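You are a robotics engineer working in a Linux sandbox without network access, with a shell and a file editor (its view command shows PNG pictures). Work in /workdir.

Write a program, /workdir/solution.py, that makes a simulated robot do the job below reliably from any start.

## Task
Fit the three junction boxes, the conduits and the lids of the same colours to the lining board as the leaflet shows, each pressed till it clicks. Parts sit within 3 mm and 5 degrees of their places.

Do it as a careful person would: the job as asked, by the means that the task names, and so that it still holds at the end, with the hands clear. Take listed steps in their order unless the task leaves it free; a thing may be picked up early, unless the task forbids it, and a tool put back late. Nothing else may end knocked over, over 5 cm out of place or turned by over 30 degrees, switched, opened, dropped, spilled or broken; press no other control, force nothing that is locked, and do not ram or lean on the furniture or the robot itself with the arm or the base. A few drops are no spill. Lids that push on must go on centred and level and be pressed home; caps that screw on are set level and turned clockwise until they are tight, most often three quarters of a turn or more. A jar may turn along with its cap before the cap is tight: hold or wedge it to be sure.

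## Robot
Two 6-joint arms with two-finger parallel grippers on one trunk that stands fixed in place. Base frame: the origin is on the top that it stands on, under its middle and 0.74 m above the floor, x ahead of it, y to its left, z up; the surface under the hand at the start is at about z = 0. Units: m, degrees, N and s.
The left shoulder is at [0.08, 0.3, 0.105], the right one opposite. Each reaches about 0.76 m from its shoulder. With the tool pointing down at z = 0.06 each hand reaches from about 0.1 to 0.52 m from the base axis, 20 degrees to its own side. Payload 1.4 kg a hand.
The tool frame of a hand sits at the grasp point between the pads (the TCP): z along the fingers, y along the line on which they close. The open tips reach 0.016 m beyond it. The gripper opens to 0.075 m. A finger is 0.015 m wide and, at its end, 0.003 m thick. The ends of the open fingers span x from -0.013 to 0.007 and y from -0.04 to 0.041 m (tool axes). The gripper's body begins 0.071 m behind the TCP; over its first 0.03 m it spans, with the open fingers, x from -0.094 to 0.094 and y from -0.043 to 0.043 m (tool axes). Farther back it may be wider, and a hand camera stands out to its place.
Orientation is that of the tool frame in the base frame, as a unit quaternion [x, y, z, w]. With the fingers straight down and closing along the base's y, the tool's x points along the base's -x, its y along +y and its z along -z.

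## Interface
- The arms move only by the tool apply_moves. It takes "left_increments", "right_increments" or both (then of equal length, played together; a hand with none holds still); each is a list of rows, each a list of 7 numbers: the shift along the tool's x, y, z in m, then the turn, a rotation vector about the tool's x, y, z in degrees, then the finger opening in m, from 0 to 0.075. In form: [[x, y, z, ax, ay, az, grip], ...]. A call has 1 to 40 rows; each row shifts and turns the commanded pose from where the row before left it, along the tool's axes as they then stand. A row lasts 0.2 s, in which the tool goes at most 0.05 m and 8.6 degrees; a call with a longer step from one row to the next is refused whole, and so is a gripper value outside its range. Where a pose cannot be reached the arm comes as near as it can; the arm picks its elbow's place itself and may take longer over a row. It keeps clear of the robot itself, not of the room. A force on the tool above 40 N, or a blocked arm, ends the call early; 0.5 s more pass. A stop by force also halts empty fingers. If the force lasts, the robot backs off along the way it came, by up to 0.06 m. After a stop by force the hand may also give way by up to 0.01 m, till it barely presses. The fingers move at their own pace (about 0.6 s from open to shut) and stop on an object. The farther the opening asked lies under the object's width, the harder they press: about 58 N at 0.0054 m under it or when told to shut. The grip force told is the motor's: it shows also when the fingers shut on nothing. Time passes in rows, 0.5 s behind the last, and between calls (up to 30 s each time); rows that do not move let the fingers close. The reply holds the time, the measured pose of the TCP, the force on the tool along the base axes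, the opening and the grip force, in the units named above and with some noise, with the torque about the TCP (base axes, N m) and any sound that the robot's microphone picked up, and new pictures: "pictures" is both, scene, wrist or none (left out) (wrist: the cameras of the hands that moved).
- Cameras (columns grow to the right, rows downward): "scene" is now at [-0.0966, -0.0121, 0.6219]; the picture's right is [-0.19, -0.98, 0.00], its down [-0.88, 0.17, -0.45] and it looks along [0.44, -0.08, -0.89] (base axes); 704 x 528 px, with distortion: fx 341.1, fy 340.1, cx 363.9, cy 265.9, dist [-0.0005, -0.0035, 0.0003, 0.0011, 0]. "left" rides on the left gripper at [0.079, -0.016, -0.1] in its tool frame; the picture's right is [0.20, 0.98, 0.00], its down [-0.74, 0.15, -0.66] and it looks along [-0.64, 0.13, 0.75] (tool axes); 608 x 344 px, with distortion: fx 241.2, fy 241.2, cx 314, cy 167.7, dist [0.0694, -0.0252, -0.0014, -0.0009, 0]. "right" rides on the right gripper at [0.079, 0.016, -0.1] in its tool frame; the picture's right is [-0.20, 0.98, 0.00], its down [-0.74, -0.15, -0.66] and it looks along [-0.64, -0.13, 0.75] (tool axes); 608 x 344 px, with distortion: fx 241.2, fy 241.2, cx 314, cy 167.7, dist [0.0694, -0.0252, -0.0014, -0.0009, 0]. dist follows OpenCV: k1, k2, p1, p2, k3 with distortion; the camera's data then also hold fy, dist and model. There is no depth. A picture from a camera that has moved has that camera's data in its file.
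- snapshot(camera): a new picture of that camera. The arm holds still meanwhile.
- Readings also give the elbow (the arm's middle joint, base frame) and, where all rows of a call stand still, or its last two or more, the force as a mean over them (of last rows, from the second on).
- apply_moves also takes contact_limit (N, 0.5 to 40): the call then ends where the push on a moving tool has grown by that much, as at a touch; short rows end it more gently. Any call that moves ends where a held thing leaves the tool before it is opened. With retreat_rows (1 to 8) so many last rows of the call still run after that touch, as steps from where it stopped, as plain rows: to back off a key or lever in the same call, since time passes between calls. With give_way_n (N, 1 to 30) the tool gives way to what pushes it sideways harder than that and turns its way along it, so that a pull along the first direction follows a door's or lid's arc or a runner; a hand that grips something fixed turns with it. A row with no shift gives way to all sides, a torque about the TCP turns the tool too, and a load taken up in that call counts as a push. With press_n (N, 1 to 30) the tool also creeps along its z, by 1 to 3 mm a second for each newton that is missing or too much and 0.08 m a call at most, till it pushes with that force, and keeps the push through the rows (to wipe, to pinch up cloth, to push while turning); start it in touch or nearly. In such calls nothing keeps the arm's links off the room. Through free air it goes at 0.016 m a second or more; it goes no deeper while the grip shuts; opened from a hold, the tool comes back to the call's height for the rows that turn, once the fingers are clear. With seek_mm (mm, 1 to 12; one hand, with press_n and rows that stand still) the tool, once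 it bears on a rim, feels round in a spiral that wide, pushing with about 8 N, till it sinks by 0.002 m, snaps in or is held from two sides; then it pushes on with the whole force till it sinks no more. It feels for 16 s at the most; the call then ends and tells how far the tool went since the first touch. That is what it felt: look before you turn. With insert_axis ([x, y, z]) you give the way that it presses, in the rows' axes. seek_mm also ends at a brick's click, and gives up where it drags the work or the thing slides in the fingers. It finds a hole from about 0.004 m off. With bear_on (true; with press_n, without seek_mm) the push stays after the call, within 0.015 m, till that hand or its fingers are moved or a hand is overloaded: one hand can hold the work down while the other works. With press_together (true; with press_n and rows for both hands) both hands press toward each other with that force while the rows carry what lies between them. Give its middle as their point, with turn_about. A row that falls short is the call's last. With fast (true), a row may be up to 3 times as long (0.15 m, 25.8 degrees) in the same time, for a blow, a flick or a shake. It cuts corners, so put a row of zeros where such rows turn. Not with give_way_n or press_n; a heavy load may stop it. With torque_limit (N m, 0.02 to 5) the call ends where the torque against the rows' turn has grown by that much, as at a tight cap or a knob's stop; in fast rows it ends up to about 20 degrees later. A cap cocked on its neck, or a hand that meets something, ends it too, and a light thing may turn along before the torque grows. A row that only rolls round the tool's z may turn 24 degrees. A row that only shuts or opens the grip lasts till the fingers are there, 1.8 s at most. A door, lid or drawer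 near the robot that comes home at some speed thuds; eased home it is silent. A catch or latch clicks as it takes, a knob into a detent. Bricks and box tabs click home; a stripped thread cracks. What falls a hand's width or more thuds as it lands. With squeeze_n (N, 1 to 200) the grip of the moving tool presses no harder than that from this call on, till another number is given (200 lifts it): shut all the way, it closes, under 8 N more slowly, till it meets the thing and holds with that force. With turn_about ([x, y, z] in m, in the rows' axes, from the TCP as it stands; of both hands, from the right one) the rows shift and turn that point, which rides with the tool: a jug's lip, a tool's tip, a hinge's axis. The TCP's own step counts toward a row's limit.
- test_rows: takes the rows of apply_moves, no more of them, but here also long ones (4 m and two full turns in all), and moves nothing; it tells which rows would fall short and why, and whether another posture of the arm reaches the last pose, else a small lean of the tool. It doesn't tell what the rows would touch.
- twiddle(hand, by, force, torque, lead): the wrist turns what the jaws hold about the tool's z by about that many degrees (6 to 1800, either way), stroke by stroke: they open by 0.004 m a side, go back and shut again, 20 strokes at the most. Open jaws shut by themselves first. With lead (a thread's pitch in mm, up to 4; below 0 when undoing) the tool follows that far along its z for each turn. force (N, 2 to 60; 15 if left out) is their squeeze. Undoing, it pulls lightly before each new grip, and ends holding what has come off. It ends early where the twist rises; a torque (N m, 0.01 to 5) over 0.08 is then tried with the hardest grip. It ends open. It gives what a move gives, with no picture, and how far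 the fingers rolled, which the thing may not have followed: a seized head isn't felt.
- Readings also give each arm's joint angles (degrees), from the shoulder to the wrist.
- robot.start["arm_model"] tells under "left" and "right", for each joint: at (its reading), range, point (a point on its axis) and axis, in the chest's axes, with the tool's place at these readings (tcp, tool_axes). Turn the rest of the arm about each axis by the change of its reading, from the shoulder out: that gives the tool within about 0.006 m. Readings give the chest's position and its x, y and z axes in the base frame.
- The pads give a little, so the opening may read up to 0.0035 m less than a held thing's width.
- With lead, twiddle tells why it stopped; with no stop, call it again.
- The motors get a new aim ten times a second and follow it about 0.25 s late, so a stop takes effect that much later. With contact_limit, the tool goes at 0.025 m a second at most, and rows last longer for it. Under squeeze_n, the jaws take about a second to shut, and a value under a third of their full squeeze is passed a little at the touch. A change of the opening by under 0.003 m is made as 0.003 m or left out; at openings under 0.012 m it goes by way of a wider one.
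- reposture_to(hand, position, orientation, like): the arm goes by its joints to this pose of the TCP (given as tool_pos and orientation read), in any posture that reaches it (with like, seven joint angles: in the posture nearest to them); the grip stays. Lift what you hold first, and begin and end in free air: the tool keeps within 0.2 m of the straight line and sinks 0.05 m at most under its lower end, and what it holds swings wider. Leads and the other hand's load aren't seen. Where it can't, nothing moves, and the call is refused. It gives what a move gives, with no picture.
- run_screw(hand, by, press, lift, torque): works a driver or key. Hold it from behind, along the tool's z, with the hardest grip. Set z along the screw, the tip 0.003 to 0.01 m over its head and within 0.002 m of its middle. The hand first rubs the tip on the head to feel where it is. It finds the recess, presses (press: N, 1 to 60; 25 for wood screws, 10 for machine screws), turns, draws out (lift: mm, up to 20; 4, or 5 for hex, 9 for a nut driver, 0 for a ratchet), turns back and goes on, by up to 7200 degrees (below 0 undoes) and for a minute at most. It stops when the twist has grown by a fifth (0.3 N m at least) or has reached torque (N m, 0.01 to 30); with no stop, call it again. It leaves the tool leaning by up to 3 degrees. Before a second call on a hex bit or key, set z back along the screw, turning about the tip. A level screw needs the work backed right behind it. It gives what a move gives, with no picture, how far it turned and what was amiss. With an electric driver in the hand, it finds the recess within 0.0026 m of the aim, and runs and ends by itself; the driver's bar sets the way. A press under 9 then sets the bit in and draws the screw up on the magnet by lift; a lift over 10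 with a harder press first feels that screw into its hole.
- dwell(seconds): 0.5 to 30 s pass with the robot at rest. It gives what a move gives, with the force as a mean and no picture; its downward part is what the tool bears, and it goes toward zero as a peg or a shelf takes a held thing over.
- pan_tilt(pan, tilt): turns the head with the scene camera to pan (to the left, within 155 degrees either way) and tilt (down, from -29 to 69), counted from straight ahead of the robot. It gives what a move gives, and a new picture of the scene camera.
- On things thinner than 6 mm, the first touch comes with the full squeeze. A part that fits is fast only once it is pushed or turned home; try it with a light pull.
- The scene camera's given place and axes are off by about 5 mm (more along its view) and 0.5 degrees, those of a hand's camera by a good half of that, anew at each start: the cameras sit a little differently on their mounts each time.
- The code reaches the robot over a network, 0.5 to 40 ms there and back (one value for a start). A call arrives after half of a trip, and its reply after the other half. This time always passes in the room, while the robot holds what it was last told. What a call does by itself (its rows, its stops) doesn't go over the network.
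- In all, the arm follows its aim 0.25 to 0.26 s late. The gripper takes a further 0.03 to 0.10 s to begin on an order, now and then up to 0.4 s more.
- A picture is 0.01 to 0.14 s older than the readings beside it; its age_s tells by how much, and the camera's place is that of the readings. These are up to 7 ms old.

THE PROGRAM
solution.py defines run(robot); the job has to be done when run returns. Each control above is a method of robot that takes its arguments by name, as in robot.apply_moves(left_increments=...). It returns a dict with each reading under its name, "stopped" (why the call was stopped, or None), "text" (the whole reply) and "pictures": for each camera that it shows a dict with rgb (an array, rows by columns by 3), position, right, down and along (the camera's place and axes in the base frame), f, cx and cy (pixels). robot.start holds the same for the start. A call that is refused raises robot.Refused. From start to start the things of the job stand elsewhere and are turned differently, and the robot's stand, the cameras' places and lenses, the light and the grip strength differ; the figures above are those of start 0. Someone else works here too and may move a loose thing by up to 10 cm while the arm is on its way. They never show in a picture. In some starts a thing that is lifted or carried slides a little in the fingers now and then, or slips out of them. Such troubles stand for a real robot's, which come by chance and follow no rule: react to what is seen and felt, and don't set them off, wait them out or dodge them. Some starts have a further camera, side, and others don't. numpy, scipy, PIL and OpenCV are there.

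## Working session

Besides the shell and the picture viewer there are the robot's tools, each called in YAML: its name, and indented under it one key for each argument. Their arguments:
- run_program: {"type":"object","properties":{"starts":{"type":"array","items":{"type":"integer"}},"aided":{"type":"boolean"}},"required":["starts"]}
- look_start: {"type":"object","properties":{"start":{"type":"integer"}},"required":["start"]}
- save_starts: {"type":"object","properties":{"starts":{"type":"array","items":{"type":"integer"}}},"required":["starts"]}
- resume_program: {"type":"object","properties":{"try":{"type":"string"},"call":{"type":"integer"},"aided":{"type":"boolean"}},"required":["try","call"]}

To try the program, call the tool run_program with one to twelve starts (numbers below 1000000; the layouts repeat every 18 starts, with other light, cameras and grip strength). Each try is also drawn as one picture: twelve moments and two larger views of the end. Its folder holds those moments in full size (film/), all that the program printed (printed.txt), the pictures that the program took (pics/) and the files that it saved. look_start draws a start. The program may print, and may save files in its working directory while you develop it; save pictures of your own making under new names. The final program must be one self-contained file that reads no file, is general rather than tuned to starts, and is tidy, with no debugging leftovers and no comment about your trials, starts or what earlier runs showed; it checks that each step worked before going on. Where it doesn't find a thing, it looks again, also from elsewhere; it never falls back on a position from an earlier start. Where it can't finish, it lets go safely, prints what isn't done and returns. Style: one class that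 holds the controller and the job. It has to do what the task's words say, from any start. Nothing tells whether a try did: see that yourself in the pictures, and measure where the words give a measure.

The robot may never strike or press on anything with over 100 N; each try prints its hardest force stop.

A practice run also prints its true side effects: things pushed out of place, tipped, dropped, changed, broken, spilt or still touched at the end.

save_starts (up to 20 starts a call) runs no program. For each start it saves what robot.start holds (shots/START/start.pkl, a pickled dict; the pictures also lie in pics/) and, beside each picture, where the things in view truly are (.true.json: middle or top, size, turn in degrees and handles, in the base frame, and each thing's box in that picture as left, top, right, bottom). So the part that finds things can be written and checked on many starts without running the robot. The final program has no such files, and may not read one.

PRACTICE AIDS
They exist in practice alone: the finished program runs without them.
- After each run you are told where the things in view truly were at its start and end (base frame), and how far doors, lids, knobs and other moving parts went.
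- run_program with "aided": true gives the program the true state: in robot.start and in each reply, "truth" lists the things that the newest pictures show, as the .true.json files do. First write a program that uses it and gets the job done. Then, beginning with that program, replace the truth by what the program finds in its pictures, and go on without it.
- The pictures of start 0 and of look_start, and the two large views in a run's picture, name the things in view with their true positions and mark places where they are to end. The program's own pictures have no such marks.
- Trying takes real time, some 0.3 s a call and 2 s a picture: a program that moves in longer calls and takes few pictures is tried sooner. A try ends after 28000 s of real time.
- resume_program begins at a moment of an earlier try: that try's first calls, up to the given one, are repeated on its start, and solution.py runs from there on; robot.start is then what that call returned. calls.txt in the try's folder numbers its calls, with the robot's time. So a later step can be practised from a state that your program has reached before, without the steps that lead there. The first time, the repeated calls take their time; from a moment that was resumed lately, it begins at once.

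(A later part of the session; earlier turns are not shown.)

```bash
cd /workdir && ls && ls src dev && cat mk mkfinal && wc -l src/*.py
```

```text
__pycache__
dev
mk
mkfinal
pics
runs
shots
solution.py
src
start0
view
dev:
ba.py
base.py
boards.pkl
bp.pkl
bp2.pkl
e1.py
e2.py
e3.py
e4.py
e5.py
e6.py
final_tail.py
kin0.py
lib.py
log.txt
mod.py
mont.py
ov.py
pm.py
r1.py
r10.py
r11.py
r12.py
r2.py
r3.py
r9.py
reg.py
rv.py
sub.py
sumlog.sh
t1.py
t10.py
t11.py
t12.py
t13.py
t14.py
t15.py
t16.py
t17.py
t18.py
t19.py
t2.py
t20.py
t21.py
t22.py
t23.py
t24.py
t25.py
t26.py
t27.py
t28.py
t29.py
t3.py
t30.py
t31.py
t32.py
t33.py
t34.py
t35.py
t36.py
t37.py
t38.py
t39.py
t4.py
t40.py
t41.py
t42.py
t43.py
t44.py
t45.py
t46.py
t47.py
t48.py
t49.py
t5.py
t50.py
t51.py
t52.py
t53.py
t54.py
t55.py
t56.py
t57.py
t58.py
t59.py
t6.py
t60.py
t61.py
t62.py
t63.py
t64.py
t65.py
t66.py
t67.py
t68.py
t69.py
t7.py
t70.py
t71.py
t72.py
t73.py
t74.py
t75.py
t76.py
t77.py
t78.py
t8.py
t80.py
t81.py
t82.py
t83.py
t84.py
t85.py
t86.py
t87.py
t88.py
t89.py
t9.py
t90.py
t91.py
t92.py
t93.py
t94.py
vis.py
z_dev.py
zone.pkl
zonep.pkl

src:
a_geometry.py
b_models.py
c_vision.py
d_head.py
e_survey.py
f_motion.py
g_plan.py
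h_handle.py
#!/bin/bash
cd /workdir; cat src/[a-y]_*.py dev/z_dev.py dev/$1.py > solution.py; python3 -m py_compile solution.py
#!/bin/bash
cd /workdir; cat src/[a-y]_*.py dev/final_tail.py > solution.py; python3 -m py_compile solution.py
  166 src/a_geometry.py
  213 src/b_models.py
  250 src/c_vision.py
  182 src/d_head.py
  167 src/e_survey.py
  183 src/f_motion.py
   73 src/g_plan.py
  234 src/h_handle.py
 1468 total
```

```bash
cd /workdir && cat src/a_geometry.py src/b_models.py
```

```text
"""Fit the junction boxes, conduits and lids to the lining board.

Lengths are in metres and angles in degrees, except in the shape models, which are in
millimetres. Poses are 4x4 matrices; most helpers also take stacks of them.
"""
import re
from functools import lru_cache, partial
from itertools import product
from types import SimpleNamespace

import cv2
import numpy as np
from scipy.spatial import ConvexHull
from scipy.spatial.transform import Rotation

# ---------------------------------------------------------------- poses

inv = np.linalg.inv
norm = partial(np.linalg.norm, axis=-1)


def shift(x=0.0, y=0.0, z=0.0):
    offset = np.stack(np.broadcast_arrays(x, y, z), -1)
    pose = np.zeros(offset.shape[:-1] + (4, 4)) + np.eye(4)
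    pose[..., :3, 3] = offset
    return pose


def turn(axis, degrees):
    angle, i, j = np.radians(degrees), (axis + 1) % 3, (axis + 2) % 3
    pose = np.zeros(np.shape(angle) + (4, 4)) + np.eye(4)
    pose[..., i, i] = pose[..., j, j] = np.cos(angle)
    pose[..., j, i], pose[..., i, j] = np.sin(angle), -np.sin(angle)
    return pose


rx, ry, rz = (partial(turn, axis) for axis in range(3))


def twist(step):
    """The pose of a shift followed by a rotation vector (radians)."""
    step = np.asarray(step, float)
    pose = shift(step[..., 0], step[..., 1], step[..., 2])
    pose[..., :3, :3] = Rotation.from_rotvec(step[..., 3:]).as_matrix()
    return pose


def between(a, b):
    """The twist, in the axes of a, that leads from pose a to pose b."""
    step = inv(a) @ b
    return np.concatenate([step[..., :3, 3], Rotation.from_matrix(step[..., :3, :3]).as_rotvec()], -1)


def apart(a, b):
    """Distance and angle between two poses."""
    step = between(a, b)
    return norm(step[..., :3]), np.degrees(norm(step[..., 3:]))


def move(pose, points):
    return points @ pose[..., :3, :3].swapaxes(-1, -2) + pose[..., None, :3, 3]


def spread(millimetres, degrees):
    """Covariance of a twist with these standard deviations."""
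    return np.diag(np.r_[np.ones(3) * millimetres / 1000, np.radians(np.ones(3) * degrees)] ** 2)


def carried(doubt, frame):
    """A twist covariance given in `frame` (a pose in some body), as it shows at the body's origin."""
    slopes = between(np.eye(4), frame @ twist(1e-5 * np.eye(6)) @ inv(frame)).T / 1e-5
    return slopes @ doubt @ slopes.T


def ramp(value, low, high):
    return np.clip((value - low) / (high - low), 0, 1)


# ---------------------------------------------------------------- arms
# Joints: azimuth, shoulder, elbow, wrist pitch, wrist side tilt, roll.

SIDE = {'left': 1.0, 'right': -1.0}
DOWN = np.diag([-1.0, 1.0, -1.0, 1.0])
UPPER_ARM, FOREARM, WRIST, HAND = 0.264, (0.245, 0.0, 0.06), 0.074, (-0.044, 0.0, -0.1663)
LOWEST = np.array([-140.0, -80, 28, -82, -80, -112])
HIGHEST = np.array([140.0, 110, 168, 83, 80, 112])
STRETCHED = 23  # the elbow's angle below which the arm is too nearly straight to be steered


def links(hand, joints):
    """Frames of the shoulder, elbow, both wrist joints and the tool."""
    q = np.moveaxis(np.asarray(joints, float), -1, 0)
    shoulder = shift(0.06, 0.3 * SIDE[hand], 0.105) @ rz(q[0]) @ shift(0.02) @ ry(q[1])
    elbow = shoulder @ shift(z=UPPER_ARM) @ ry(q[2] - 90)
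    pitch = elbow @ shift(*FOREARM) @ ry(q[3] - 90)
    side = pitch @ shift(z=-WRIST) @ rx(q[4])
    return shoulder, elbow, pitch, side, side @ rz(q[5]) @ shift(*HAND) @ DOWN


def forward(hand, joints):
    return links(hand, joints)[-1]


def inverse(hand, tool):
    """Elbow-up joint angles of a tool pose; NaN where it is out of reach."""
    x, y, z = np.moveaxis((tool @ shift(*HAND))[..., :3, 3] - (0.06, 0.3 * SIDE[hand], 0.105), -1, 0)
    azimuth = np.degrees(np.arctan2(y, x))
    along = (rz(-azimuth) @ tool)[..., :3, 2]
    side, lean = np.degrees(np.arcsin(np.clip(along[..., 1], -1, 1))), np.arctan2(along[..., 0], -along[..., 2])
    out, up = np.hypot(x, y) - WRIST * np.sin(lean) - 0.02, z + WRIST * np.cos(lean)
    span = np.hypot(out, up)
    cosine = (UPPER_ARM ** 2 + span ** 2 - norm(FOREARM) ** 2) / (2 * UPPER_ARM * span)
    shoulder = np.arctan2(out, up) - np.arccos(np.where(abs(cosine) < 1, cosine, np.nan))
    forearm = np.arctan2(out - UPPER_ARM * np.sin(shoulder), up - UPPER_ARM * np.cos(shoulder))
    forearm = np.degrees(forearm + np.arctan2(FOREARM[2], FOREARM[0]))
    shoulder, lean = np.degrees(shoulder), np.degrees(lean)
    rest = rx(-side) @ ry(lean) @ rz(-azimuth) @ tool @ DOWN
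    roll = np.degrees(np.arctan2(rest[..., 1, 0], rest[..., 0, 0]))
    return np.stack([azimuth, shoulder, forearm - shoulder, 180 - lean - forearm, side, roll], -1)


def arm_spheres(hand, joints):
    """Centres of spheres that cover the forearm, the wrist and the motor that juts out from it."""
    _, elbow, pitch, side, _ = links(hand, joints)
    return np.stack([pitch @ shift(0.065, 0, -WRIST), side, *np.linspace(pitch, elbow, 6)], -3)[..., :3, 3]


def off_line(points, a, b):
    """Distances of points from the stretch between a and b."""
    along = np.clip(((points - a) * (b - a)).sum(-1) / norm(b - a) ** 2, 0, 1)
    return norm(points - a - along[..., None] * (b - a))


def off_upper_arm(hand, joints, points):
    return off_line(points, *(frame[..., None, :3, 3] for frame in links(hand, joints)[:2]))


def sag(joints):
    """How far the hand's weight bends the wrist's joints beyond their readings."""
    _, shoulder, elbow, pitch, side, roll = np.radians(np.moveaxis(joints, -1, 0))
    bend = np.zeros(np.shape(joints))
    bend[..., 3] = 1.2 * np.sin(shoulder + elbow + pitch) + 0.15 * np.cos(roll)
    bend[..., 4] = -0.8 * np.sin(side) - 0.25 * np.sin(roll)
    return bend


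def raised(hand, joints, height, radius=1.0):
    """A posture with the tool about this much higher and drawn in to this radius, as nearly in the same attitude as can be."""
    tool = forward(hand, joints)
    out = tool[:2, 3] - (0.06, 0.3 * SIDE[hand])
    level = inverse(hand, shift(*out * min(0, radius / norm(out) - 1), height) @ tool)
    if level[2] > LOWEST[2]:
        return np.clip(level, np.minimum(joints, LOWEST), np.maximum(joints, HIGHEST))
    return joints - (0, 110 * height, 0, 0, 0, 0)


def tucked(hand, azimuth, roll=0):
    """A posture with the hand folded up high, turned no nearer to the mast than is safe."""
    return np.array([SIDE[hand] * max(SIDE[hand] * azimuth, -65), -15, 85, 70, 0, roll])


def slack(joints):
    """Degrees left to the nearest joint limit."""
    return np.nan_to_num(np.minimum(joints - LOWEST, HIGHEST - joints), nan=-99).min(-1)


# ---------------------------------------------------------------- shapes
# A model is a union of convex solids, each given by its corners and its material.

ORANGE, BLUE, GREEN, WOOD, DARK, PALE, METAL, BACKGROUND = range(8)
COLOURS = {ORANGE: 'orange', BLUE: 'blue', GREEN: 'green'}
TABLE = ((-0.05, 0.74), (-0.9, 0.92))
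BOARD_TOP = 0.040
HOLES = {ORANGE: (-70, 130), BLUE: (-70, -130), GREEN: (70, -130)}
NOTCHES = {ORANGE: (270,), BLUE: (0, 90), GREEN: (90, 180)}
CLIPS = ((-70, 75, 0), (-70, -75, 0), (70, -75, 0), (70, 173.5, 0), (-33, -130, 90), (33, -130, 90))
# Length, middle and heading of each conduit on the board.
CONDUITS = {'short': (104, 0, -130, 0), 'medium': (224, -70, 0, 90), 'long': (292, 70, 34, 90)}
# Ends and radius of the zones round the camera mast, its foot and the left arm's foot that the robot refuses to enter.
MAST = (35, 0, 0), (-140, 0, 450)
KEEP_OUT = (*MAST, 26), ((-5, 0, 0), (-5, 0, 25), 56), ((57, 226, 36), (57, 374, 36), 44)
# Sections of a finger: z, front x, back x, thickness.
FINGER = np.array([(15, 6, -4.6, 2.7), (3, 6.4, -15, 3.8), (-22, 8.8, -32, 8), (-44, 9.2, -53, 17), (-60, 8.3, -86, 28)])


def block(x0, x1, y0, y1, z0, z1):
    return np.array([(x, y, z) for x in (x0, x1) for y in (y0, y1) for z in (z0, z1)], float)


def square(half, z0, z1):
    return block(-half, half, -half, half, z0, z1)


def cylinder(radius, z0, z1):
    angles = np.arange(24) * np.pi / 12
    return np.array([(radius * np.cos(a), radius * np.sin(a), z) for a in angles for z in (z0, z1)])


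def build(solids, spacing=2.5):
    """Face planes for ray casting, points along the edges, and bounding boxes."""
    planes, counts, edges = [], [], []
    for corners, _ in solids:
        hull = ConvexHull(corners)
        faces = hull.equations
        distinct = faces[np.unique(faces.round(4) + 0.0, axis=0, return_index=True)[1]]
        planes.append(distinct * (1, 1, 1, 0.001))
        counts.append(len(distinct))
        for i, triangle in enumerate(hull.simplices):
            for corner, j in enumerate(hull.neighbors[i]):
                if j > i and faces[i, :3] @ faces[j, :3] < 0.9999:
                    a, b = corners[np.delete(triangle, corner)]
                    count = max(1, round(norm(b - a) / spacing))
                    edges += [((a + (b - a) * (k + 0.5) / count) / 1000, (b - a) / norm(b - a), faces[i, :3], faces[j, :3])
                              for k in range(count)]
    points, tangents, left, right = np.array(edges).swapaxes(0, 1)
    return SimpleNamespace(
        planes=np.vstack(planes), first=np.cumsum(counts) - counts, owner=np.repeat(np.arange(len(solids)), counts),
        materials=np.array([material for _, material in solids]), points=points, tangents=tangents, left=left, right=right,
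        corners=np.vstack([corners for corners, _ in solids]) / 1000,
        bounds=np.array([(corners.min(0), corners.max(0)) for corners, _ in solids]) / 1000)


def board_model():
    """Origin: middle of the top face."""
    half, solids = 24.2, []
    for x, holes in ((-70, (-130, 130)), (70, (-130,))):
        cuts = [-200] + [y + side * half for y in holes for side in (-1, 1)] + [200]
        solids += [(block(x - half, x + half, y0, y1, -15, 0), WOOD) for y0, y1 in zip(cuts[::2], cuts[1::2])]
    solids += [(block(x0, x1, -200, 200, -15, 0), WOOD) for x0, x1 in ((-115, -70 - half), (half - 70, 70 - half), (70 + half, 115))]
    solids += [(block(-115, 115, y - 20, y + 20, -40, -15), WOOD) for y in (-180, 0, 180)]
    for colour, (x, y) in HOLES.items():
        solids.append((block(x - 20, x + 20, np.sign(y) * 167, np.sign(y) * 179, 0, 0.3), colour))
    cheek = np.array([(x, y, z) for x, z in ((10.5, 0), (14.5, 0), (14.5, 34), (12.6, 34), (10.5, 29)) for y in (-7, 7)])
    for x, y, heading in CLIPS:
        place = shift(x, y) @ rz(heading)
        solids += [(move(place, corners), METAL) for corners in (block(-10.5, 10.5, -7, 7, 0, 12.5), cheek, cheek * (-1, 1, 1))]
    solids.append((block(55.5, 84.5, 180.5, 185.6, 0, 34), METAL))
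    solids += [(block(x - 12, x + 12, 200 * side, 222 * side, -40, -37), METAL) for x in (-70, 70) for side in (-1, 1)]
    return build(solids)


def rack_model():
    solids = [block(-40, 40, -88, 88, 0, 3)]
    for x in (-34, 34):
        solids.append(block(x - 6, x + 6, -88, 88, 0, 12))
        solids += [block(x - 6, x + 6, y - 2.5, y + 2.5, 12, 23) for slot in (-56, 4, 66) for y in (slot - 13, slot + 13)]
    return build([(corners, WOOD) for corners in solids])


def leaflet_model():
    """The sheet leans back; it is cut into strips so that its bounding boxes hug it."""
    steps = np.linspace(0, 1, 13)
    strips = [np.array([(x, y, 265 * t) for t in pair for x in (142 * t - 92, 96) for y in (-211, 211)]) for pair in zip(steps, steps[1:])]
    return build([(corners, PALE) for corners in strips], 8)


def box_model(colour):
    """Origin: where the body rests on the board. Each notch has a stop for its conduit behind it."""
    solids = [np.vstack([square(23.4, -9.5, 0), square(21, -12, 0)]), square(28, 0, 3)]
    cheek = np.array([(x, y, z) for x in (24.6, 28) for y, z in ((11, 0), (28, 0), (28, 41), (12.8, 41), (11, 37.6))])
    stop = np.vstack([block(14.4, 17.4, -4, 4, 0, 27), block(14.4, 15.4, -4, 4, 0, 31)])
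    notched = [cheek, cheek * (1, -1, 1), block(24.6, 28, -11, 11, 0, 11.5), stop]
    for heading in (0, 90, 180, 270):
        wall = notched if heading in NOTCHES[colour] else [block(24.6, 28, -28, 28, 0, 41)]
        solids += [move(rz(heading), corners) for corners in wall]
    return build([(corners, colour) for corners in solids])


def lid_model(colour):
    """Origin: where the plate rests on the box."""
    return build([(corners, colour) for corners in (square(23.8, -5, 0), square(28, 0, 3), cylinder(7.8, 3, 23))])


def conduit_model(length):
    """Origin: the middle, with x along the axis."""
    return build([(move(ry(90), cylinder(10, -length / 2, length / 2)), PALE)])


def stand_model():
    """The arms' feet and shoulders and the camera mast, in the base frame."""
    sections = square(26, 0, 0) + np.linspace(*MAST, 13)[:, None]
    solids = [np.vstack(pair) for pair in zip(sections, sections[1:])] + [square(45, 0, 50)]
    for y in (-300, 300):
        solids += [block(15, 105, y - 45, y + 45, 0, 170), block(22, 98, y - 102, y + 102, 0, 8)]
    return build([(corners, DARK) for corners in solids], 50)


def finger_sections(gap):
    return np.array([[(front, 0, z), (front, thick, z), (0.7 * back + 0.3 * front, 0.8 * thick, z), (back, 0, z)]
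                     for z, front, back, thick in FINGER]) + (0, gap / 2, 0)


@lru_cache(maxsize=None)
def finger_model(gap):
    rings = finger_sections(gap)
    return build([(np.vstack(pair) * (1, side, 1), DARK) for pair in zip(rings, rings[1:]) for side in (-1, 1)])


PALM = build([(block(-96, 7, -70, 70, -130, -60), DARK)], 50)
LINKS = [build([(corners, DARK)], 50) for corners in (
    square(42, -40, 300), block(-40, 270, -38, 38, -35, 95), block(-42, 90, -42, 42, -110, 35), square(42, -110, 0), block(-96, 100, -70, 70, -130, 15))]


def hand_spheres(hand, gap):
    """Centres and radii of spheres that cover a hand, in the tool's frame; each finger counts as a whole wedge."""
    tip, root = block(-4.6, 6, 0, 2.7, 15, 15)[::2], block(-92, 9, 0, 28, -58, -58)[::2]
    sections = np.linspace(tip, root, 13) + (0, 500 * gap, 0)
    finger = np.linspace(sections[:, :2], sections[:, 2:], 4).reshape(-1, 3)
    spheres = [(*point, 0) for point in np.vstack([finger, finger * (1, -1, 1)])]
    spheres += [(x, y, -84, 22) for x in (-76, -44, -12) for y in (-24, 0, 24)] + [(-44, 0, z, 33) for z in (-115, -145, -175)]
    spheres += [(79, -16 * SIDE[hand], -106, 20), (48, -10 * SIDE[hand], -108, 16), (18, 0, -108, 16)]
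    return np.array(spheres) / 1000


def body_room(hand, joints, gap):
    """How far an arm stays from the zones that the robot refuses to enter, the one round its upper arm included."""
    spheres = hand_spheres(hand, gap)
    points, radii = move(forward(hand, joints), spheres[:, :3]), spheres[:, 3]
    rooms = [off_upper_arm(hand, joints, points[..., radii > 0, :]) - radii[radii > 0] - 0.07]
    points = np.concatenate([points, arm_spheres(hand, joints)], -2)
    points[..., 1] = abs(points[..., 1])
    radii = np.pad(radii, (0, points.shape[-2] - len(radii)), constant_values=0.035)
    rooms += [off_line(points, *np.array([a, b]) / 1000) - radii - radius / 1000 for a, b, radius in KEEP_OUT]
    return np.concatenate(rooms, -1).min(-1)


def clearance(things, points, radii, most=0.03, table=True):
    """The least distance from each set of spheres to the table and to the things' bounding boxes."""
    radii = np.broadcast_to(radii, points.shape[:-1]).ravel()
    gaps = np.minimum(points[..., 2].ravel() - radii, most) if table else np.full(len(radii), most)
    for thing in things:
        local, (low, high) = move(inv(thing.pose), points.reshape(-1, 3)), thing.model.bounds.swapaxes(0, 1)
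        near = np.flatnonzero(np.maximum(low.min(0) - local, local - high.max(0)).max(1) < gaps + radii)
        for a, b in zip(low, high):
            out = np.maximum(a - local[near], local[near] - b)
            gaps[near] = np.minimum(gaps[near], norm(np.maximum(out, 0)) + np.minimum(out.max(1), 0) - radii[near])
    return gaps.reshape(points.shape[:-1]).min(-1)


def grasp_poses(floor, headings, stances):
    """Tool poses in a part's frame with the lowest fingertip corner at `floor`; a stance is a tilt and the pads' offset."""
    poses = []
    for heading, (tilt, offset) in product(headings, stances):
        turned = ry(-tilt) @ DOWN
        lowest = move(turned, finger_sections(0)[:, ::3].reshape(-1, 3))[:, 2].min()
        x = move(turned, np.array([-1.5, 0, 10]))[0, 0]
        poses.append(rz(heading) @ shift((offset - x) / 1000, 0, (floor - lowest) / 1000) @ turned)
    return np.array(poses)


def make_parts():
    """The parts in the leaflet's order.

    rest: height of the origin over the table; hover: lift that clears the fingers of it; gate: offset from its seat at which it is
    lined up, clear of all clips; catch: height at which it may get caught; sway: how far to feel about there; alike: turns that
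    leave it the same; guesses: poses that it is easily mistaken for; spin: how far it may turn between the pads.
    """
    tilts, quarters, parts = np.arange(-24, 49, 8), rz([0, 90, 180, 270]), []
    beside_notch = list(zip(tilts, np.interp(tilts, (-24, 8, 16, 48), (0, 5.5, -6, -2))))
    for colour, (x, y) in HOLES.items():
        parts.append(dict(name=COLOURS[colour] + ' box', kind='box', material=colour, model=box_model(colour), width=0.056, length=0,
                          seat=shift(x / 1000, y / 1000), rest=0.012, hover=0.052, gate=(0.002 * np.sign(x), 0, 0.042), catch=0.012,
                          sway=(0.007, 0.007), alike=quarters[:1], guesses=quarters, spin=0,
                          grasps=grasp_poses(5, (0, 90, 180, 270), beside_notch)))
    for name, (length, x, y, heading) in CONDUITS.items():
        parts.append(dict(name=name + ' conduit', kind='conduit', material=PALE, model=conduit_model(length), width=0.020,
                          length=length / 1000, seat=shift(x / 1000, y / 1000, 0.0235) @ rz(heading), rest=0.010, hover=0.040,
                          gate=(0, 0, 0.036), catch=0.0175, sway=(0.007 + length / 60000, 0.003),
                          alike=(rz([[0], [180]]) @ rx(np.arange(-30, 31, 10))).reshape(-1, 4, 4), guesses=quarters[:1], spin=0,
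                          grasps=grasp_poses(-7, [0], product(tilts[1:-1], np.arange(-7, 8) * length / 20))))
    for colour, (x, y) in HOLES.items():
        parts.append(dict(name=COLOURS[colour] + ' lid', kind='lid', material=colour, model=lid_model(colour), width=0.0156, length=0,
                          seat=shift(x / 1000, y / 1000, 0.041), rest=0.005, hover=0.040, gate=(0, 0, 0.014), catch=0.005,
                          sway=(0.005, 0.005), alike=quarters, guesses=quarters[:1], spin=3,
                          grasps=grasp_poses(6, range(0, 90, 15), product(tilts, [0]))))
    return [SimpleNamespace(pose=None, doubt=None, holder=None, grasp=None, taken=None, fitted=False, plans=[], failures=[], **part)
            for part in parts]
```

```bash
cd /workdir && cat src/d_head.py src/e_survey.py
```

```text
# ---------------------------------------------------------------- the job

WIDEST = 0.075
PARKED, REARED = (136, 38, 50, 75, 0, 0), (126, -24, 70, 50, 0, 0)
FRICTION = np.array([0.2, 0.65, -0.7, 0.7, 0.5, 0.45])
STIFFNESS = np.array([80, 80, 80, 10, 10, 10])  # N m per radian
# The errors of a camera's place: joint offsets, then twists of the base, of the hand, and one that changes with posture.
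ARM_ERROR = np.r_[0, 0.8, 0.4, 0, 0, 0, 0, 0, -0.002, 0, np.radians(-0.9), 0, np.zeros(12)]
ARM_DOUBT = np.diag(np.r_[np.square([1.5, 1.5, 1.5, 3.5, 2.5, 3.5]), spread((12, 6, 2.5), (0.3, 0.4, 0.1)).diagonal(),
                          spread(2, 1.5).diagonal(), spread(2, 0.4).diagonal()])
DOUBTS = {'left': ARM_DOUBT, 'right': ARM_DOUBT,
          'scene': np.diag(np.r_[np.zeros(12), spread((4, 4, 7), 0.5).diagonal(), spread(1, 0.25).diagonal()])}
ON_TABLE = spread((8, 8, 0.3), (0.1, 0.1, 8))
FIXED = spread(0.01, 0.001)


class Setback(Exception):
    """A step did not work as planned."""


class Fitter:
    """Finds the parts, carries them to the board, presses them home and checks them."""

    def __init__(self, robot):
        self.robot, self.reply = robot, robot.start
        self.aim = {hand: self.reading(hand) for hand in SIDE}
        self.opening = dict.fromkeys(SIDE, WIDEST)
        self.mount = {hand: inv(self.aim[hand]) @ prepare(robot.start['pictures'][hand], hand).given for hand in SIDE}
        self.fingers = {hand: inv(self.mount[hand]) for hand in SIDE}
        self.error = {camera: ARM_ERROR * (camera in SIDE) for camera in DOUBTS}
        self.doubt = dict(DOUBTS)
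        self.last_place = dict.fromkeys(self.error, np.eye(4))
        self.calibrated, self.parked, self.clicked = set(), set(), False
        self.board, self.rack, self.leaflet, self.stand = (
            SimpleNamespace(name=name, model=model(), pose=None, doubt=ON_TABLE, holder=None)
            for name, model in (('board', board_model), ('rack', rack_model), ('leaflet', leaflet_model), ('stand', stand_model)))
        self.stand.pose = np.eye(4)
        self.parts = make_parts()

    # ------------------------------------------------------------ where things are

    def reading(self, hand):
        turned = Rotation.from_quat(self.reply[hand + '_orientation']).as_rotvec()
        return twist(np.r_[self.reply[hand + '_tool_pos'], turned])

    def joints(self, hand):
        return inverse(hand, self.reading(hand))

    def camera_pose(self, camera, given, error):
        """Where a camera that is read to be at `given` truly is, with these errors."""
        offset = twist(error[..., 12:18] + error[..., 18:])
        if camera not in SIDE:
            return given @ offset
        joints = inverse(camera, given @ inv(self.mount[camera]))
        return twist(error[..., 6:12]) @ forward(camera, joints + sag(joints) + error[..., :6]) @ offset @ inv(self.fingers[camera])

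    def tool_offset(self, hand):
        return twist(self.error[hand][12:18] + self.error[hand][18:])

    def tool_pose(self, hand, joints=None):
        """The true pose of the tool at these joint readings."""
        joints, error = self.joints(hand) if joints is None else joints, self.error[hand]
        return twist(error[6:12]) @ forward(hand, joints + sag(joints) + error[:6]) @ self.tool_offset(hand)

    def joints_for(self, hand, tool):
        """The joint readings at which the tool truly has this pose."""
        error = self.error[hand]
        joints = inverse(hand, inv(twist(error[6:12])) @ tool @ inv(self.tool_offset(hand))) - error[:6]
        return joints - sag(joints)

    def standing(self, without=None):
        """Everything whose place is known and that no hand holds."""
        return [thing for thing in (self.board, self.rack, self.leaflet, self.stand, *self.parts)
                if thing.pose is not None and thing.holder is None and thing is not without]

    def arms(self, pictures):
        """The links of the arms that did not take these pictures."""
        return [SimpleNamespace(model=model, pose=pose) for hand in SIDE if hand != pictures[0].camera
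                for model, pose in zip(LINKS, links(hand, self.joints(hand)))]

    def load(self, hand):
        return next((part for part in self.parts if part.holder == hand), None)

    # ------------------------------------------------------------ looking

    def take_picture(self, camera):
        picture = prepare(self.robot.snapshot(camera=camera)['pictures'][camera], camera)
        if camera in SIDE:
            picture.given = self.reading(camera) @ self.mount[camera]
        distance, angle = apart(self.last_place[camera], picture.given)
        kept = np.r_[np.ones(18), np.full(6, 0.98 * np.exp(-distance / 0.25 - angle / 60))]
        self.error[camera], self.doubt[camera] = self.error[camera] * kept, self.doubt[camera] * np.outer(kept, kept)
        self.doubt[camera][18:, 18:] += (1 - kept[-1] ** 2) * DOUBTS[camera][18:, 18:]
        self.last_place[camera] = picture.given
        picture.pose = self.camera_pose(camera, picture.given, self.error[camera])
        return picture

    def scene(self, picture, without=None):
        """The models that may hide something in this picture."""
        scene, hand = [(thing.model, inv(picture.pose) @ thing.pose) for thing in self.standing(without)], picture.camera
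        if hand in SIDE:
            tool, part = self.fingers[hand], self.load(hand)
            scene += [(finger_model(round(1000 * self.reply[hand + '_finger_gap'])), tool), (PALM, tool)]
            if part is not None and part is not without:
                scene.append((part.model, tool @ inv(part.grasp)))
        return scene

    def sight(self, picture, thing, guesses=np.eye(4)[None], least=0.4, by_end=False):
        """Fit a standing thing's model to a picture, and correct both its pose and the camera's by what is seen.

        False if it is not seen, or so far off that it must have been moved.
        """
        camera = picture.camera
        error, doubt = self.error[camera], self.doubt[camera]
        expected = inv(self.camera_pose(camera, picture.given, error + np.r_[np.zeros((1, 24)), 1e-5 * np.eye(24)])) @ thing.pose
        slopes = between(expected[0], expected[1:]).T / 1e-5
        total, others = slopes @ doubt @ slopes.T + thing.doubt, self.scene(picture, thing)
        rough = align(picture, [(thing.model, expected[0])] + others, total + spread(4, 0.5))
        fits = [track(picture, [(thing.model, expected[0] @ guess)] + others, carried(total, inv(guess)), rough @ guess)
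                for guess in guesses]
        best = int(np.argmax([found.fit + 0.03 * (found is fits[0]) for found in fits]))
        found, guess = fits[best], guesses[best]
        if found.fit < least or found.count < 40:
            return False
        if by_end:
            slide = overhang(picture, [(thing.model, found.pose)] + others)
            if slide is None:
                return False
            found.pose = found.pose @ shift(slide)
            guess = shift((inv(expected[0]) @ found.pose)[0, 3])
        miss = between(expected[0], found.pose @ inv(guess))
        if thing is not self.board and miss @ inv(total) @ miss > 16:
            return False
        gain, pose = doubt @ slopes.T @ inv(total), thing.pose
        for _ in range(3):
            miss = between(inv(self.camera_pose(camera, picture.given, error)) @ pose, found.pose @ inv(guess))
            error, pose = error + gain @ miss, pose @ twist(thing.doubt @ inv(total) @ miss)
        self.error[camera], self.doubt[camera] = error, doubt - gain @ (total - carried(found.doubt, guess)) @ gain.T
        thing.pose, picture.pose = pose @ guess, self.camera_pose(camera, picture.given, error)
        return True

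    def sight_fingers(self, picture):
        """Measure where the fingers are in their camera's view; the camera is least sure along that view."""
        hand = picture.camera
        model, nominal = finger_model(round(1000 * self.reply[hand + '_finger_gap'])), inv(self.mount[hand])
        scene, doubt = [(model, nominal), (PALM, nominal)], carried(spread((3, 3, 6), 0.3), self.mount[hand])
        offsets = product((-0.007, 0, 0.007), (-0.005, 0, 0.005), (-0.009, 0, 0.009))
        fits = [track(picture, scene, doubt, shift(*offset) @ nominal, (10, 6, 4, 2.5, 2)) for offset in offsets]
        found = max(fits, key=lambda found: found.fit)
        if found.fit > 0.55:
            self.fingers[hand] = found.pose
        return found.fit > 0.55

    def sight_load(self, picture, part):
        """Correct how a part sits in the hand: the pads centre and square it, but it can slide and swivel between them."""
        tool, pads = self.fingers[picture.camera], part.taken @ shift(z=0.008)
        scene = [(part.model, tool @ inv(part.taken))] + self.scene(picture, part)
        nudges = [shift(x, 0, z) for x, z in product((0, -0.003, 0.003), repeat=2)]
        slips = [shift(0.005), shift(-0.005), shift(z=0.006), shift(z=0.012), *ry([-15, -7, 7, 15])]

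        def merit(found):
            distance, angle = apart(part.taken, inv(found.pose) @ tool)
            return found.fit - min(0.08, 12 * distance + 0.015 * angle)

        def search(grasp, changes, slide, swivel, reach):
            doubt = carried(spread((slide, 0.4, slide), (0.3, swivel, 0.3)), pads) + spread(0, (0, 0, part.spin))
            starts = [tool @ change @ inv(grasp) for change in changes]
            return max((track(picture, scene, doubt, start, (reach, 6, 4, 2.5, 2)) for start in starts), key=merit)

        found = search(part.grasp, nudges, 2, 1.5, 6)
        while found.fit < 0.8:
            slipped = search(inv(found.pose) @ tool, slips, 5, 6, 10)
            if merit(slipped) < merit(found) + 0.04:
                break
            found = slipped
        if found.fit < (0.33 if part.material == PALE else 0.45):
            return False
        part.grasp = inv(found.pose) @ tool
        distance, angle = apart(part.taken, part.grasp)
        if distance > 0.005 or angle > 4:
            part.taken = part.taken @ twist(between(part.taken, part.grasp) * (1, 0, 1, 0, 1, 0))
        return True

    # ------------------------------------------------------------ finding things

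    def survey(self):
        """Park both arms and find everything loose with the head camera; what it misses keeps its last known pose."""
        self.park()
        pictures = self.look_round()
        if self.board.pose is None:
            self.find_board(pictures)
        for picture in pictures:
            self.sight(picture, self.board)
        earlier = [(part, part.pose) for part in self.parts if part.pose is None or part.pose[2, 3] < BOARD_TOP - 0.005]
        for part, _ in earlier:
            part.pose = None
        self.find_leaflet(pictures)
        self.find_rack(pictures)
        self.find_parts(pictures)
        if self.missing():
            self.park(posture=REARED)
            self.find_parts(self.look_round())
        for part, pose in earlier:
            if part.pose is None:
                part.pose = pose

    def search(self, part):
        """Look over the table for a part with the hands' cameras."""
        for hand, (radius, azimuth) in product(SIDE, ((0.5, 60), (0.5, 20), (0.5, -20), (0.3, -50))):
            self.take_up(hand)
            place = shift(0.06, 0.3 * SIDE[hand]) @ rz(azimuth * SIDE[hand]) @ shift(radius)
            self.travel(hand, self.viewpoint(hand, place[:3, 3]))
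            self.find_parts([self.take_picture(hand)])
            if part.pose is not None:
                return
        raise Setback('it is not to be seen')

    def missing(self):
        return [part for part in self.parts if part.pose is None]

    def find_parts(self, pictures):
        for part in self.missing():
            if part.material in COLOURS:
                self.find_coloured(pictures, part)
        self.find_conduits(pictures, [part for part in self.missing() if part.kind == 'conduit'])

    def look_round(self):
        pictures = []
        for pan in (38, -38, 0):
            self.robot.pan_tilt(pan=pan, tilt=55)
            self.reply = self.robot.dwell(seconds=0.5)
            pictures.append(self.take_picture('scene'))
        return pictures

    @staticmethod
    def best_picture(pictures, pose):
        """The picture that shows this pose nearest to its middle."""
        places = np.array([(inv(picture.pose) @ pose)[:3, 3] for picture in pictures])
        return pictures[np.argmax(places[:, 2] / norm(places))]

    def find_board(self, pictures):
        """The board is a wooden rectangle with three holes and a coloured label beside each."""
        grid, resample = plan_view(pictures, BOARD_TOP, 0.006)
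        patches = [(WOOD, -1, -135, 135, -220, 220), (WOOD, 2, -115, 115, -200, 200)]
        for colour, (x, y) in HOLES.items():
            label = np.sign(y) * 173
            patches += [(WOOD, -3, x - 24, x + 24, y - 24, y + 24), (colour, 20, x - 20, x + 20, label - 6, label + 6)]
        views = [resample([picture.looks[material] for picture in pictures]) for material in range(WOOD + 1)]
        self.board.pose = best_overlay(views, grid, patches, range(0, 360, 5))[1]
        self.board.doubt = spread((12, 12, 0.01), (0.001, 0.001, 3))
        if not self.sight(pictures[-1], self.board):
            self.board.pose = None
            raise Setback('the board is not to be seen')
        self.board.doubt = FIXED

    def hidden(self, pictures, resample, things):
        """Plan view of where these things cover the table."""
        return resample([render(picture, [(thing.model, inv(picture.pose) @ thing.pose) for thing in things], 2)[2] >= 0
                         for picture in pictures])

    def find_leaflet(self, pictures):
        """The leaflet is told by its drawings of the boxes, which lie at two heights."""
        views, patches = [], []
        for height, x, half, places in ((0.225, 29, 8, (21, -82, -182)), (0.177, 3, 12, (55, -45, -146))):
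            grid, resample = plan_view(pictures, height, 0.004)
            for colour, y in zip(COLOURS, places):
                patches += [(len(views), weight, x - r, x + r, y - r, y + r) for weight, r in ((1.2, half), (-0.2, 2 * half))]
                views.append(resample([picture.looks[colour] for picture in pictures]))
        score, pose = best_overlay(views, grid, patches, range(-40, 41, 2))
        if score > 0.3:
            self.leaflet.pose = shift(z=-height) @ pose

    def find_rack(self, pictures):
        """The rack is the wood that is left over."""
        grid, resample = plan_view(pictures, 0.01, 0.004)
        free = 1 - self.hidden(pictures, resample, self.standing(self.rack))
        wood = resample([picture.looks[WOOD] for picture in pictures]) * free
        tubes = ridges(resample([picture.light for picture in pictures]), 0.004) * (1 - wood) * free
        patches = [(0, 2, -42, 42, -88, 88), (0, -1, -60, 60, -105, 105), (1, 0.6, -42, 42, -88, 88)]
        score, pose = best_overlay([wood, tubes], grid, patches, range(-90, 90, 3))
        if score > 0.3:
            self.rack.pose, self.rack.doubt = shift(z=-0.01) @ pose, spread((4, 4, 0.1), (0.1, 0.1, 1.5))
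            self.sight(self.best_picture(pictures, self.rack.pose), self.rack, least=0.3)

    def find_coloured(self, pictures, part):
        """Put a box or lid on the unclaimed blob of its colour that its outline covers best."""
        colour, cell, best = part.material, 0.002, 0
        grid, resample = plan_view(pictures, 0.0, cell)
        own = cv2.morphologyEx(resample([picture.looks[colour] for picture in pictures]), cv2.MORPH_CLOSE, disc(13))
        unclear = resample([np.maximum(picture.looks[:WOOD].sum(0), ramp(-picture.light, -3.6, -3.2)) for picture in pictures])
        claimed = [thing for thing in self.standing() if thing is self.leaflet or getattr(thing, 'material', None) == colour]
        evidence = (own - 1 + np.maximum(own, unclear)) * (1 - self.hidden(pictures, resample, claimed + self.arms(pictures)))
        _, _, stats, centres = cv2.connectedComponentsWithStats((evidence > 0).astype(np.uint8))
        for column, row in centres[1:][stats[1:, cv2.CC_STAT_AREA] * cell ** 2 > 0.001].astype(int):
            spot = shift(*grid[row, column])
            eye = self.best_picture(pictures, spot).pose[:3, 3]
            window = np.s_[max(row - 60, 0):row + 60, max(column - 60, 0):column + 60]
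            for pose in spot @ rz(np.arange(0, 90, 10)) @ shift(z=part.rest):
                corners = move(pose, part.model.corners)
                shadow = (eye + (corners - eye) * eye[2] / (eye[2] - corners[:, 2:]))[:, :2]
                middle, outline = shadow.mean(0), np.zeros((101, 101), np.float32)
                cv2.fillConvexPoly(outline, cv2.convexHull(((shadow - middle) / cell + 50.5)[:, ::-1].astype(np.int32)), 1)
                score = cv2.filter2D(evidence[window], -1, outline, borderType=cv2.BORDER_CONSTANT)
                if score.max() > max(best, 0.4 * outline.sum()):
                    offset = (grid[window].reshape(-1, 3)[score.argmax(), :2] - middle) * (1 - pose[2, 3] / eye[2])
                    best, part.pose = score.max(), shift(*offset) @ pose
        if best:
            part.doubt = spread((3, 3, 0.3), (0.1, 0.1, 6))
            self.sight(self.best_picture(pictures, part.pose), part, part.guesses, 0.3)
            part.doubt = ON_TABLE

    def find_conduits(self, pictures, parts):
        """Conduits are grey ridges that are lighter than the table beside them; the longest is taken first."""
        height, cell = 0.016, 0.003
        grid, resample = plan_view(pictures, height, cell)
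        light = resample([picture.light for picture in pictures])
        grey = 1 - resample([np.minimum(picture.looks[:WOOD + 1].sum(0), 1) for picture in pictures])
        on_rack = cv2.erode(self.hidden(pictures, resample, [thing for thing in self.standing() if thing is self.rack]), disc(5))
        covered = self.hidden(pictures, resample, self.standing(self.rack) + self.arms(pictures))
        evidence = (2 * np.maximum(ridges(light, cell), on_rack) * grey - 1) * (1 - covered)
        evidence[(light == 0) | (np.hypot(grid[..., 0], abs(grid[..., 1]) - 0.3) > 0.72)] = -1
        for part in sorted(parts, key=lambda part: -part.length):
            half = 500 * part.length
            patches = [(0, 1, -half, half, -4, 4), (1, -0.5, half + 5, half + 35, -4, 4), (1, -0.5, -half - 35, -half - 5, -4, 4)]
            score, pose = best_overlay([evidence, np.maximum(evidence, 0)], grid, patches, range(0, 180, 3))
            if score > 0.15:
                local = move(inv(pose), grid)
                evidence[(abs(local[..., 0]) < part.length / 2 + 0.01) & (abs(local[..., 1]) < 0.012)] = -0.5
                part.pose = pose
                self.lay_down(part, self.best_picture(pictures, pose).pose[:3, 3], 0.005)

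    def lay_down(self, part, eye, above):
        """Slide a conduit along the lines of sight till it rests on the table or the rack."""
        places = np.linspace(-0.5, 0.5, 41) * part.length
        seen = move(part.pose, np.outer(places, (1, 0, 0)))
        heights = np.full(len(places), part.rest)
        for _ in range(2):
            points = eye + (seen - eye) * ((heights + above - eye[2]) / (seen[:, 2] - eye[2]))[:, None]
            x, y, _ = np.ones((3, len(places))) if self.rack.pose is None else abs(move(inv(self.rack.pose), points)).T
            props = part.rest + (y < 0.088) * (x < 0.04) * np.where(x > 0.024, 0.012, 0.003)
            slopes = np.linspace(-0.25, 0.25, 101)
            middles = (props - np.outer(slopes, places)).max(1)
            best = np.argmin(middles + 1e-4 * abs(slopes))
            heights = middles[best] + slopes[best] * places
        along = points[-1] - points[0]
        part.pose = shift(*points[20, :2], heights[20]) @ rz(np.degrees(np.arctan2(along[1], along[0]))) @ ry(-np.degrees(slopes[best]))
        height, tilt = (4, max(3, 0.5 / part.length)) if ((y < 0.105) & (x < 0.057)).any() else (1, 1)
        part.doubt = spread((8, 6, height), (0.01, tilt, 0.6 / part.length))
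```

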